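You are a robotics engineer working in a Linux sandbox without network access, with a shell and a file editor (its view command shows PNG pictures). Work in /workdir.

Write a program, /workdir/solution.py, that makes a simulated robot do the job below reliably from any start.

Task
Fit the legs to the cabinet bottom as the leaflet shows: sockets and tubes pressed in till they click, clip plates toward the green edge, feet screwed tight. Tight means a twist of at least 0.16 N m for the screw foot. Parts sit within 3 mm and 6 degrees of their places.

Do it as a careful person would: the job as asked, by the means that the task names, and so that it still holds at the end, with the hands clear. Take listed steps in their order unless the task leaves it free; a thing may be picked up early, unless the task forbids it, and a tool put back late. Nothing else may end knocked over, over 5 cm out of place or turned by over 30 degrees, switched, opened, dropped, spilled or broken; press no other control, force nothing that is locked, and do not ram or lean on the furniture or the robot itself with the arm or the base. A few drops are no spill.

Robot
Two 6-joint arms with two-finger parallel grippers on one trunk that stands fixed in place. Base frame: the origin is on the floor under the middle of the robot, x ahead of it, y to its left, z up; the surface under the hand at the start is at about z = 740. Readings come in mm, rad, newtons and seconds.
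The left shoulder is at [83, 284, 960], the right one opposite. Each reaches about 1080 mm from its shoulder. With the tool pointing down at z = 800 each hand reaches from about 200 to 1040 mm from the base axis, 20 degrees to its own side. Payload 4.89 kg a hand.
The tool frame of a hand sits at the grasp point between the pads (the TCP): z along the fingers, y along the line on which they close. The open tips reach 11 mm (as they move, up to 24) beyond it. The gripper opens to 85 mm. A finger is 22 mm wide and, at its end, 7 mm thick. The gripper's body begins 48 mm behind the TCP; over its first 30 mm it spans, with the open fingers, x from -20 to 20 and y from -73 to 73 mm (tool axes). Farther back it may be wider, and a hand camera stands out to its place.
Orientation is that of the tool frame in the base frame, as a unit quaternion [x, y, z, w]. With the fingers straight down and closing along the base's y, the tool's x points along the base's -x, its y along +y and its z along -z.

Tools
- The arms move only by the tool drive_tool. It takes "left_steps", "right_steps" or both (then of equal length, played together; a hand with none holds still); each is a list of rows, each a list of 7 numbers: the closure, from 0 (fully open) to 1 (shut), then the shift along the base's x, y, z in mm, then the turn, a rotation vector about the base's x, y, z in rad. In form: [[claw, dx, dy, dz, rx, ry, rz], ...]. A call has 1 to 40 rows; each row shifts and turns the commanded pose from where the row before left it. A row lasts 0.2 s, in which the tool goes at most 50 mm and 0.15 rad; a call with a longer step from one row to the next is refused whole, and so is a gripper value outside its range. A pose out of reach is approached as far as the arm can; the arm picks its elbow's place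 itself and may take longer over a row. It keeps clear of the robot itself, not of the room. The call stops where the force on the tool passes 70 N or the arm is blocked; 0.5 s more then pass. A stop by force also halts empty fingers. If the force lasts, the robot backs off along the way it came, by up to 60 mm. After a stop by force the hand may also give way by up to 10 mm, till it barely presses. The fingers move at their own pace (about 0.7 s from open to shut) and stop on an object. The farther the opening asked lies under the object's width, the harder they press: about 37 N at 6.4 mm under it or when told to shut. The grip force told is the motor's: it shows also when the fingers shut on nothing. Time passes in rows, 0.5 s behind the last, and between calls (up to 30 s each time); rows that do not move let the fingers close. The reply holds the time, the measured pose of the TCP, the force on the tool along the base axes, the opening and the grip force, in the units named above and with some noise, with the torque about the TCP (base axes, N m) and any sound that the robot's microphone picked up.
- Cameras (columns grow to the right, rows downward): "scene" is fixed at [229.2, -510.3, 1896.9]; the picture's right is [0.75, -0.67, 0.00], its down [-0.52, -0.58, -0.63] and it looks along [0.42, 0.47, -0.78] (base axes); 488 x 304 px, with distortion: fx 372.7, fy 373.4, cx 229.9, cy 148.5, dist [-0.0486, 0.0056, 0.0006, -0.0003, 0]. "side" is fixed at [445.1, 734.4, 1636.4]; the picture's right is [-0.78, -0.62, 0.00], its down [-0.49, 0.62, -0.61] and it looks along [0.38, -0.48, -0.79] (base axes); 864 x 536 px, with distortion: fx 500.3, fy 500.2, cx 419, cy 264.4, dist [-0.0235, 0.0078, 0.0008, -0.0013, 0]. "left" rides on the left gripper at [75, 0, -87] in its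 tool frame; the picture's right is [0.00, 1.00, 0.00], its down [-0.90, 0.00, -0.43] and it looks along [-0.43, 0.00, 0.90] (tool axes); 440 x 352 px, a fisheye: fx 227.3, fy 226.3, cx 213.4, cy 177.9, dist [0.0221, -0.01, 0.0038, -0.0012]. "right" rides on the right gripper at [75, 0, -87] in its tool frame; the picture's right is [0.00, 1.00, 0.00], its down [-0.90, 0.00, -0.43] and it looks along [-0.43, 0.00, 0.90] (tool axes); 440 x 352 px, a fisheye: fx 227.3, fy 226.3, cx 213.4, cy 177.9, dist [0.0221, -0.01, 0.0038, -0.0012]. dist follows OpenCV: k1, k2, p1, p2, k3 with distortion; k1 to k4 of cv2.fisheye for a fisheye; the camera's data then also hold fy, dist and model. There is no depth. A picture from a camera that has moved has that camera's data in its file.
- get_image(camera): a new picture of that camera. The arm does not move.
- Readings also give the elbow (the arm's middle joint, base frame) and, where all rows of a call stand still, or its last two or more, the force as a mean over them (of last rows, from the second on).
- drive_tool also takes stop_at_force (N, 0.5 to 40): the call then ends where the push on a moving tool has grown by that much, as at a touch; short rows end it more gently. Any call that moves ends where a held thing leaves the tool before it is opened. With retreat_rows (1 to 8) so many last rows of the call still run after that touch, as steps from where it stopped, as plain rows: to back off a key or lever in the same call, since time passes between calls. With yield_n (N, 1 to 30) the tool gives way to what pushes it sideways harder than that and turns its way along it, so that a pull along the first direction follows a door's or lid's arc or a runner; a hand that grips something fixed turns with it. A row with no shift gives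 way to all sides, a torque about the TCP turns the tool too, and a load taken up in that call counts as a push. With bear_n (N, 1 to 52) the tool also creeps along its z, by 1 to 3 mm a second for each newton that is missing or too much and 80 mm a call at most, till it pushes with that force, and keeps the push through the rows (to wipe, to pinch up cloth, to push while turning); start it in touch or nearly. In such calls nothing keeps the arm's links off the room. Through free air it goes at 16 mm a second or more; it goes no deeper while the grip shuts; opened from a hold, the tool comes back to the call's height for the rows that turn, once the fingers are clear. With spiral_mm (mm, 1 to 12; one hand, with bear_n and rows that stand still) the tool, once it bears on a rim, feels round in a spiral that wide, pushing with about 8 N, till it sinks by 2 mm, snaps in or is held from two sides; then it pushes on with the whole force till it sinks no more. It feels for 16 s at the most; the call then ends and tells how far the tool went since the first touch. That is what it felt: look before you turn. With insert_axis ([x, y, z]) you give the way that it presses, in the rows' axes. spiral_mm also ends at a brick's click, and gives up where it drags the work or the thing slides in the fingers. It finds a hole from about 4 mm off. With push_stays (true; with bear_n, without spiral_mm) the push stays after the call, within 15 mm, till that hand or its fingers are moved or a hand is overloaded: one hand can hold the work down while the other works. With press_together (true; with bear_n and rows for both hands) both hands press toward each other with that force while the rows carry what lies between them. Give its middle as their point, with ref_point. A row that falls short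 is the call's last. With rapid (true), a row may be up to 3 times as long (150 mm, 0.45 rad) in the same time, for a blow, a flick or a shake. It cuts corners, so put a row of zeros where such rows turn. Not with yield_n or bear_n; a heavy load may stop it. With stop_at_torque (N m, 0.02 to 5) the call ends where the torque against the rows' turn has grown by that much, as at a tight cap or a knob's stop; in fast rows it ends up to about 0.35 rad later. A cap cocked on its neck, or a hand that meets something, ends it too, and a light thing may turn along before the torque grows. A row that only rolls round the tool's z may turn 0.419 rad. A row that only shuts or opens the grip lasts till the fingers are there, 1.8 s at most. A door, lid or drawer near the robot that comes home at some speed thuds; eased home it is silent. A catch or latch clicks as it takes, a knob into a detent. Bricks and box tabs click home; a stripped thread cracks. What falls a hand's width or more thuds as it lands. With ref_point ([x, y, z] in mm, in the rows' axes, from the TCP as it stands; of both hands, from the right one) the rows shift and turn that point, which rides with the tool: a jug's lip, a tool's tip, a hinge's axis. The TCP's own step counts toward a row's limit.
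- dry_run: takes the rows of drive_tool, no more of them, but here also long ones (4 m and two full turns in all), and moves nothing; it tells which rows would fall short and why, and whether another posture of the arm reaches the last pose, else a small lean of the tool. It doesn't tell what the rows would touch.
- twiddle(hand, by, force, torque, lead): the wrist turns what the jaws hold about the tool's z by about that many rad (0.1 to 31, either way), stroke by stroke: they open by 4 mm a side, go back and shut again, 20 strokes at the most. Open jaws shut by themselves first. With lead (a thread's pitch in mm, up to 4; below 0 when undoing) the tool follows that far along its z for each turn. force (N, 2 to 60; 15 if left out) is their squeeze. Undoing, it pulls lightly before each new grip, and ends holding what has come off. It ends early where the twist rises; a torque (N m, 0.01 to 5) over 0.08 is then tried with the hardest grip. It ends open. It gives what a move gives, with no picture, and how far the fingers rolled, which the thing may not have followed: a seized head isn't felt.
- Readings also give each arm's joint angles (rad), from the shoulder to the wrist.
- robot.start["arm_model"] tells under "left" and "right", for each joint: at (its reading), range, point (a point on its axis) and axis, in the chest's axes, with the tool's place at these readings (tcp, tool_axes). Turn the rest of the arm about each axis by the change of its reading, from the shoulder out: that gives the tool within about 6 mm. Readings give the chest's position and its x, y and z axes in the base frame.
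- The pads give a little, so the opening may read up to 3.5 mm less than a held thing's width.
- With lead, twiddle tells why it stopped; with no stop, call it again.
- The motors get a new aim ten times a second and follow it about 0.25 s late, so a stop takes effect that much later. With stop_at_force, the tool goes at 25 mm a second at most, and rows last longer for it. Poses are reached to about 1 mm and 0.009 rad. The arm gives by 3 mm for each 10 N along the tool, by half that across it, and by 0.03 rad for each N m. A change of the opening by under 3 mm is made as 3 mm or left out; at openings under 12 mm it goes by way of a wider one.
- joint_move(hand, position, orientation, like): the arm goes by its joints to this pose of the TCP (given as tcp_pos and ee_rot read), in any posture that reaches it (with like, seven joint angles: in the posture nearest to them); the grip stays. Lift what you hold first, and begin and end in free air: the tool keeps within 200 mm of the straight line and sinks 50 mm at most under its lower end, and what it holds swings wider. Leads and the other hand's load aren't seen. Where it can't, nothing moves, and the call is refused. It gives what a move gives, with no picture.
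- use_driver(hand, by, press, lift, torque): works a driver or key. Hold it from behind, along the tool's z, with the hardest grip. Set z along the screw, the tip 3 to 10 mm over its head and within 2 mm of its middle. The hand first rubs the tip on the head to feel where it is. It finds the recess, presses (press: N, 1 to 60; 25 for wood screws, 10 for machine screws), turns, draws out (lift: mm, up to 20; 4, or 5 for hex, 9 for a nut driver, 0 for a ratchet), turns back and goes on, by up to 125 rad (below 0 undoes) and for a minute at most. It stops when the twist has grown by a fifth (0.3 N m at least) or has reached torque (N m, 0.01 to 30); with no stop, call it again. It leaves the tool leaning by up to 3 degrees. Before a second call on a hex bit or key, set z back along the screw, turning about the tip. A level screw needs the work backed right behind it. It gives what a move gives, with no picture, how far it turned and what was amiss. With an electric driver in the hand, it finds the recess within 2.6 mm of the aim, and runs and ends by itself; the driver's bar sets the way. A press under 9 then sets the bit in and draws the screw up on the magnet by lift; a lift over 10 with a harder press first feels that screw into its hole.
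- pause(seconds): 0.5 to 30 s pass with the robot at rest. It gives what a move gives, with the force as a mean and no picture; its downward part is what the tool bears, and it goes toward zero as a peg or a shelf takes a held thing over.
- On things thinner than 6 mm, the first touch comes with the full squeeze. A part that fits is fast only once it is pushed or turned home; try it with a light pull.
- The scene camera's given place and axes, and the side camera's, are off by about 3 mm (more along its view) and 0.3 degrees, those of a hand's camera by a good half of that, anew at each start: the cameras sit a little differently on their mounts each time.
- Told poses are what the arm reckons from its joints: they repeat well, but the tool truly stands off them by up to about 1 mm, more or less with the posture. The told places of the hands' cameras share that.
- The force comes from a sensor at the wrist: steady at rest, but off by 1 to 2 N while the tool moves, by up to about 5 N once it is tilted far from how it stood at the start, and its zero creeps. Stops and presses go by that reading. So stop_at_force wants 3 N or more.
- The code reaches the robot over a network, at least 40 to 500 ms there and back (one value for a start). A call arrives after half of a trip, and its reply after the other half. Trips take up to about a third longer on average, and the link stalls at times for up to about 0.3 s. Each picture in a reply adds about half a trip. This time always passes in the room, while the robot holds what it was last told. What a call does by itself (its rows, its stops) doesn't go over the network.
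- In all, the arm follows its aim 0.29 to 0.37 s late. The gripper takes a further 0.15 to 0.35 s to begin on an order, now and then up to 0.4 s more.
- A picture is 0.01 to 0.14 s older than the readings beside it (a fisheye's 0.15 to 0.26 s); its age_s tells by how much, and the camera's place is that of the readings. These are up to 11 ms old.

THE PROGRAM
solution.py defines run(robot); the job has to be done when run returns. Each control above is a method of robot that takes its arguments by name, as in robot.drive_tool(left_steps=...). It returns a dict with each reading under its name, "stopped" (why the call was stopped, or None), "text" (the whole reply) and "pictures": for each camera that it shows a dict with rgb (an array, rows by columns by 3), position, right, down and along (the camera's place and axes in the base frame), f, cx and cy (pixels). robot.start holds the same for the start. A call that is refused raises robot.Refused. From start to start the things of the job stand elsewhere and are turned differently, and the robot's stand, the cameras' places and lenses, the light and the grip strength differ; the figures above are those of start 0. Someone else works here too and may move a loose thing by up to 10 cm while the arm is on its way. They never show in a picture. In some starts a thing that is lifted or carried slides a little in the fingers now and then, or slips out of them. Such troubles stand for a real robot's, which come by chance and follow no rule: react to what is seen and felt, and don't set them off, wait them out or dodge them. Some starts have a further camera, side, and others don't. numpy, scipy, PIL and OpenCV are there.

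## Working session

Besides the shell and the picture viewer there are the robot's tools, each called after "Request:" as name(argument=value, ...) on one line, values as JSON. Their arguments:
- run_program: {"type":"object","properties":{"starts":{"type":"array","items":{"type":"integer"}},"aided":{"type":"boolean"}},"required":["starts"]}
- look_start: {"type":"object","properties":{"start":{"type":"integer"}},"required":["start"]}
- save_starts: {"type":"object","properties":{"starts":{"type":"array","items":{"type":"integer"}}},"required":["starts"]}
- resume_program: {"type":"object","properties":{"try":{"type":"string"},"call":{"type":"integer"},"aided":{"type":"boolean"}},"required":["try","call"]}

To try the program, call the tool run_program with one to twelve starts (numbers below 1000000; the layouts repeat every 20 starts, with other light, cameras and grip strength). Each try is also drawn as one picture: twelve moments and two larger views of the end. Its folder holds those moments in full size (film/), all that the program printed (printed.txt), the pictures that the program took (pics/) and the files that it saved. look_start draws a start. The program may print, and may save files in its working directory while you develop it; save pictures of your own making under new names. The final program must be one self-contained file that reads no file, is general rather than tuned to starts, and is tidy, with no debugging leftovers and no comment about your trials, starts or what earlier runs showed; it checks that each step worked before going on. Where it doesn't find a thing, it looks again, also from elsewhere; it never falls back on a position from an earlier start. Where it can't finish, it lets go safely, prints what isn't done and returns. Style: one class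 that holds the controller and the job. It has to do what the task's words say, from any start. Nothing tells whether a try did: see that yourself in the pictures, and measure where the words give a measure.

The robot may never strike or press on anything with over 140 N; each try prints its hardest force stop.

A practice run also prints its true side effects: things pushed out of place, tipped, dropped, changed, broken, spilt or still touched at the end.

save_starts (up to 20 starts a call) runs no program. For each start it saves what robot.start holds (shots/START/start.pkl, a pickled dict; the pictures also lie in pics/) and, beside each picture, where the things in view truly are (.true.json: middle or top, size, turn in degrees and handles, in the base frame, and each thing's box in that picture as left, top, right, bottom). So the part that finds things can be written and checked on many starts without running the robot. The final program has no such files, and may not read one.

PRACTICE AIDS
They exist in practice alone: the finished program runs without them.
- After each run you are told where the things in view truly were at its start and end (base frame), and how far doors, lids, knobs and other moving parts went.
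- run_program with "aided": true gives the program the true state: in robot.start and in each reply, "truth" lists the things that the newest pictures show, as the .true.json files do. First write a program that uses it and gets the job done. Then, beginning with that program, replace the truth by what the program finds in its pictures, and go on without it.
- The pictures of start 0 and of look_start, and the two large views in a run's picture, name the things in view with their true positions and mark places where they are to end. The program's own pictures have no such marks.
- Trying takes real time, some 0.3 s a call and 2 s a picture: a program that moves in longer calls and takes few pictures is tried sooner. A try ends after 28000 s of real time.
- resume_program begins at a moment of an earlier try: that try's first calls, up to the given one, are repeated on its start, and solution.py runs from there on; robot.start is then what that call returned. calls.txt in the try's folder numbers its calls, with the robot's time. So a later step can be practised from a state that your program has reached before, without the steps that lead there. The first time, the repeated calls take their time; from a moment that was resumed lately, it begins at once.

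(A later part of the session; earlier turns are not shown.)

```bash
cd /workdir && for d in runs/031_start* runs/032_start*; do echo "== $d"; tail -n 4 $d/printed.txt | cut -c1-200; done
```

```text
== runs/031_start80
Setback: the jaws didn't close on the foot
All legs are fitted.
== runs/031_start81
Setback: the fingers met something on their way to the socket
Setback: the clip slipped out of the right hand
Setback: no clip is seen on the front right leg
All legs are fitted.
== runs/031_start82
All legs are fitted.
== runs/031_start83
All legs are fitted.
== runs/031_start84
All legs are fitted.
== runs/031_start85
Setback: no socket is seen on the rear left leg
Setback: the tube slipped out of the left hand
Setback: no tube is seen on the rear left leg
All legs are fitted.
== runs/031_start86
Setback: the jaws didn't close on the socket
Setback: the socket slipped out of the left hand
Setback: no socket is seen on the rear left leg
All legs are fitted.
== runs/031_start87
Setback: a foot isn't where it was
All legs are fitted.
== runs/031_start88
All legs are fitted.
== runs/031_start89
All legs are fitted.
== runs/032_start90
All legs are fitted.
== runs/032_start91
All legs are fitted.
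== runs/032_start92
Setback: the jaws didn't close on the clip
All legs are fitted.
== runs/032_start93
Setback: the jaws didn't close on the socket
All legs are fitted.
== runs/032_start94
Setback: the socket slipped out of the left hand
Setback: no socket is seen on the rear left leg
Setback: a clip isn't where it was
All legs are fitted.
== runs/032_start95
All legs are fitted.
== runs/032_start96
All legs are fitted.
== runs/032_start97
All legs are fitted.
== runs/032_start98
All legs are fitted.
== runs/032_start99
Setback: the fingers met something on their way to the socket
All legs are fitted.
```

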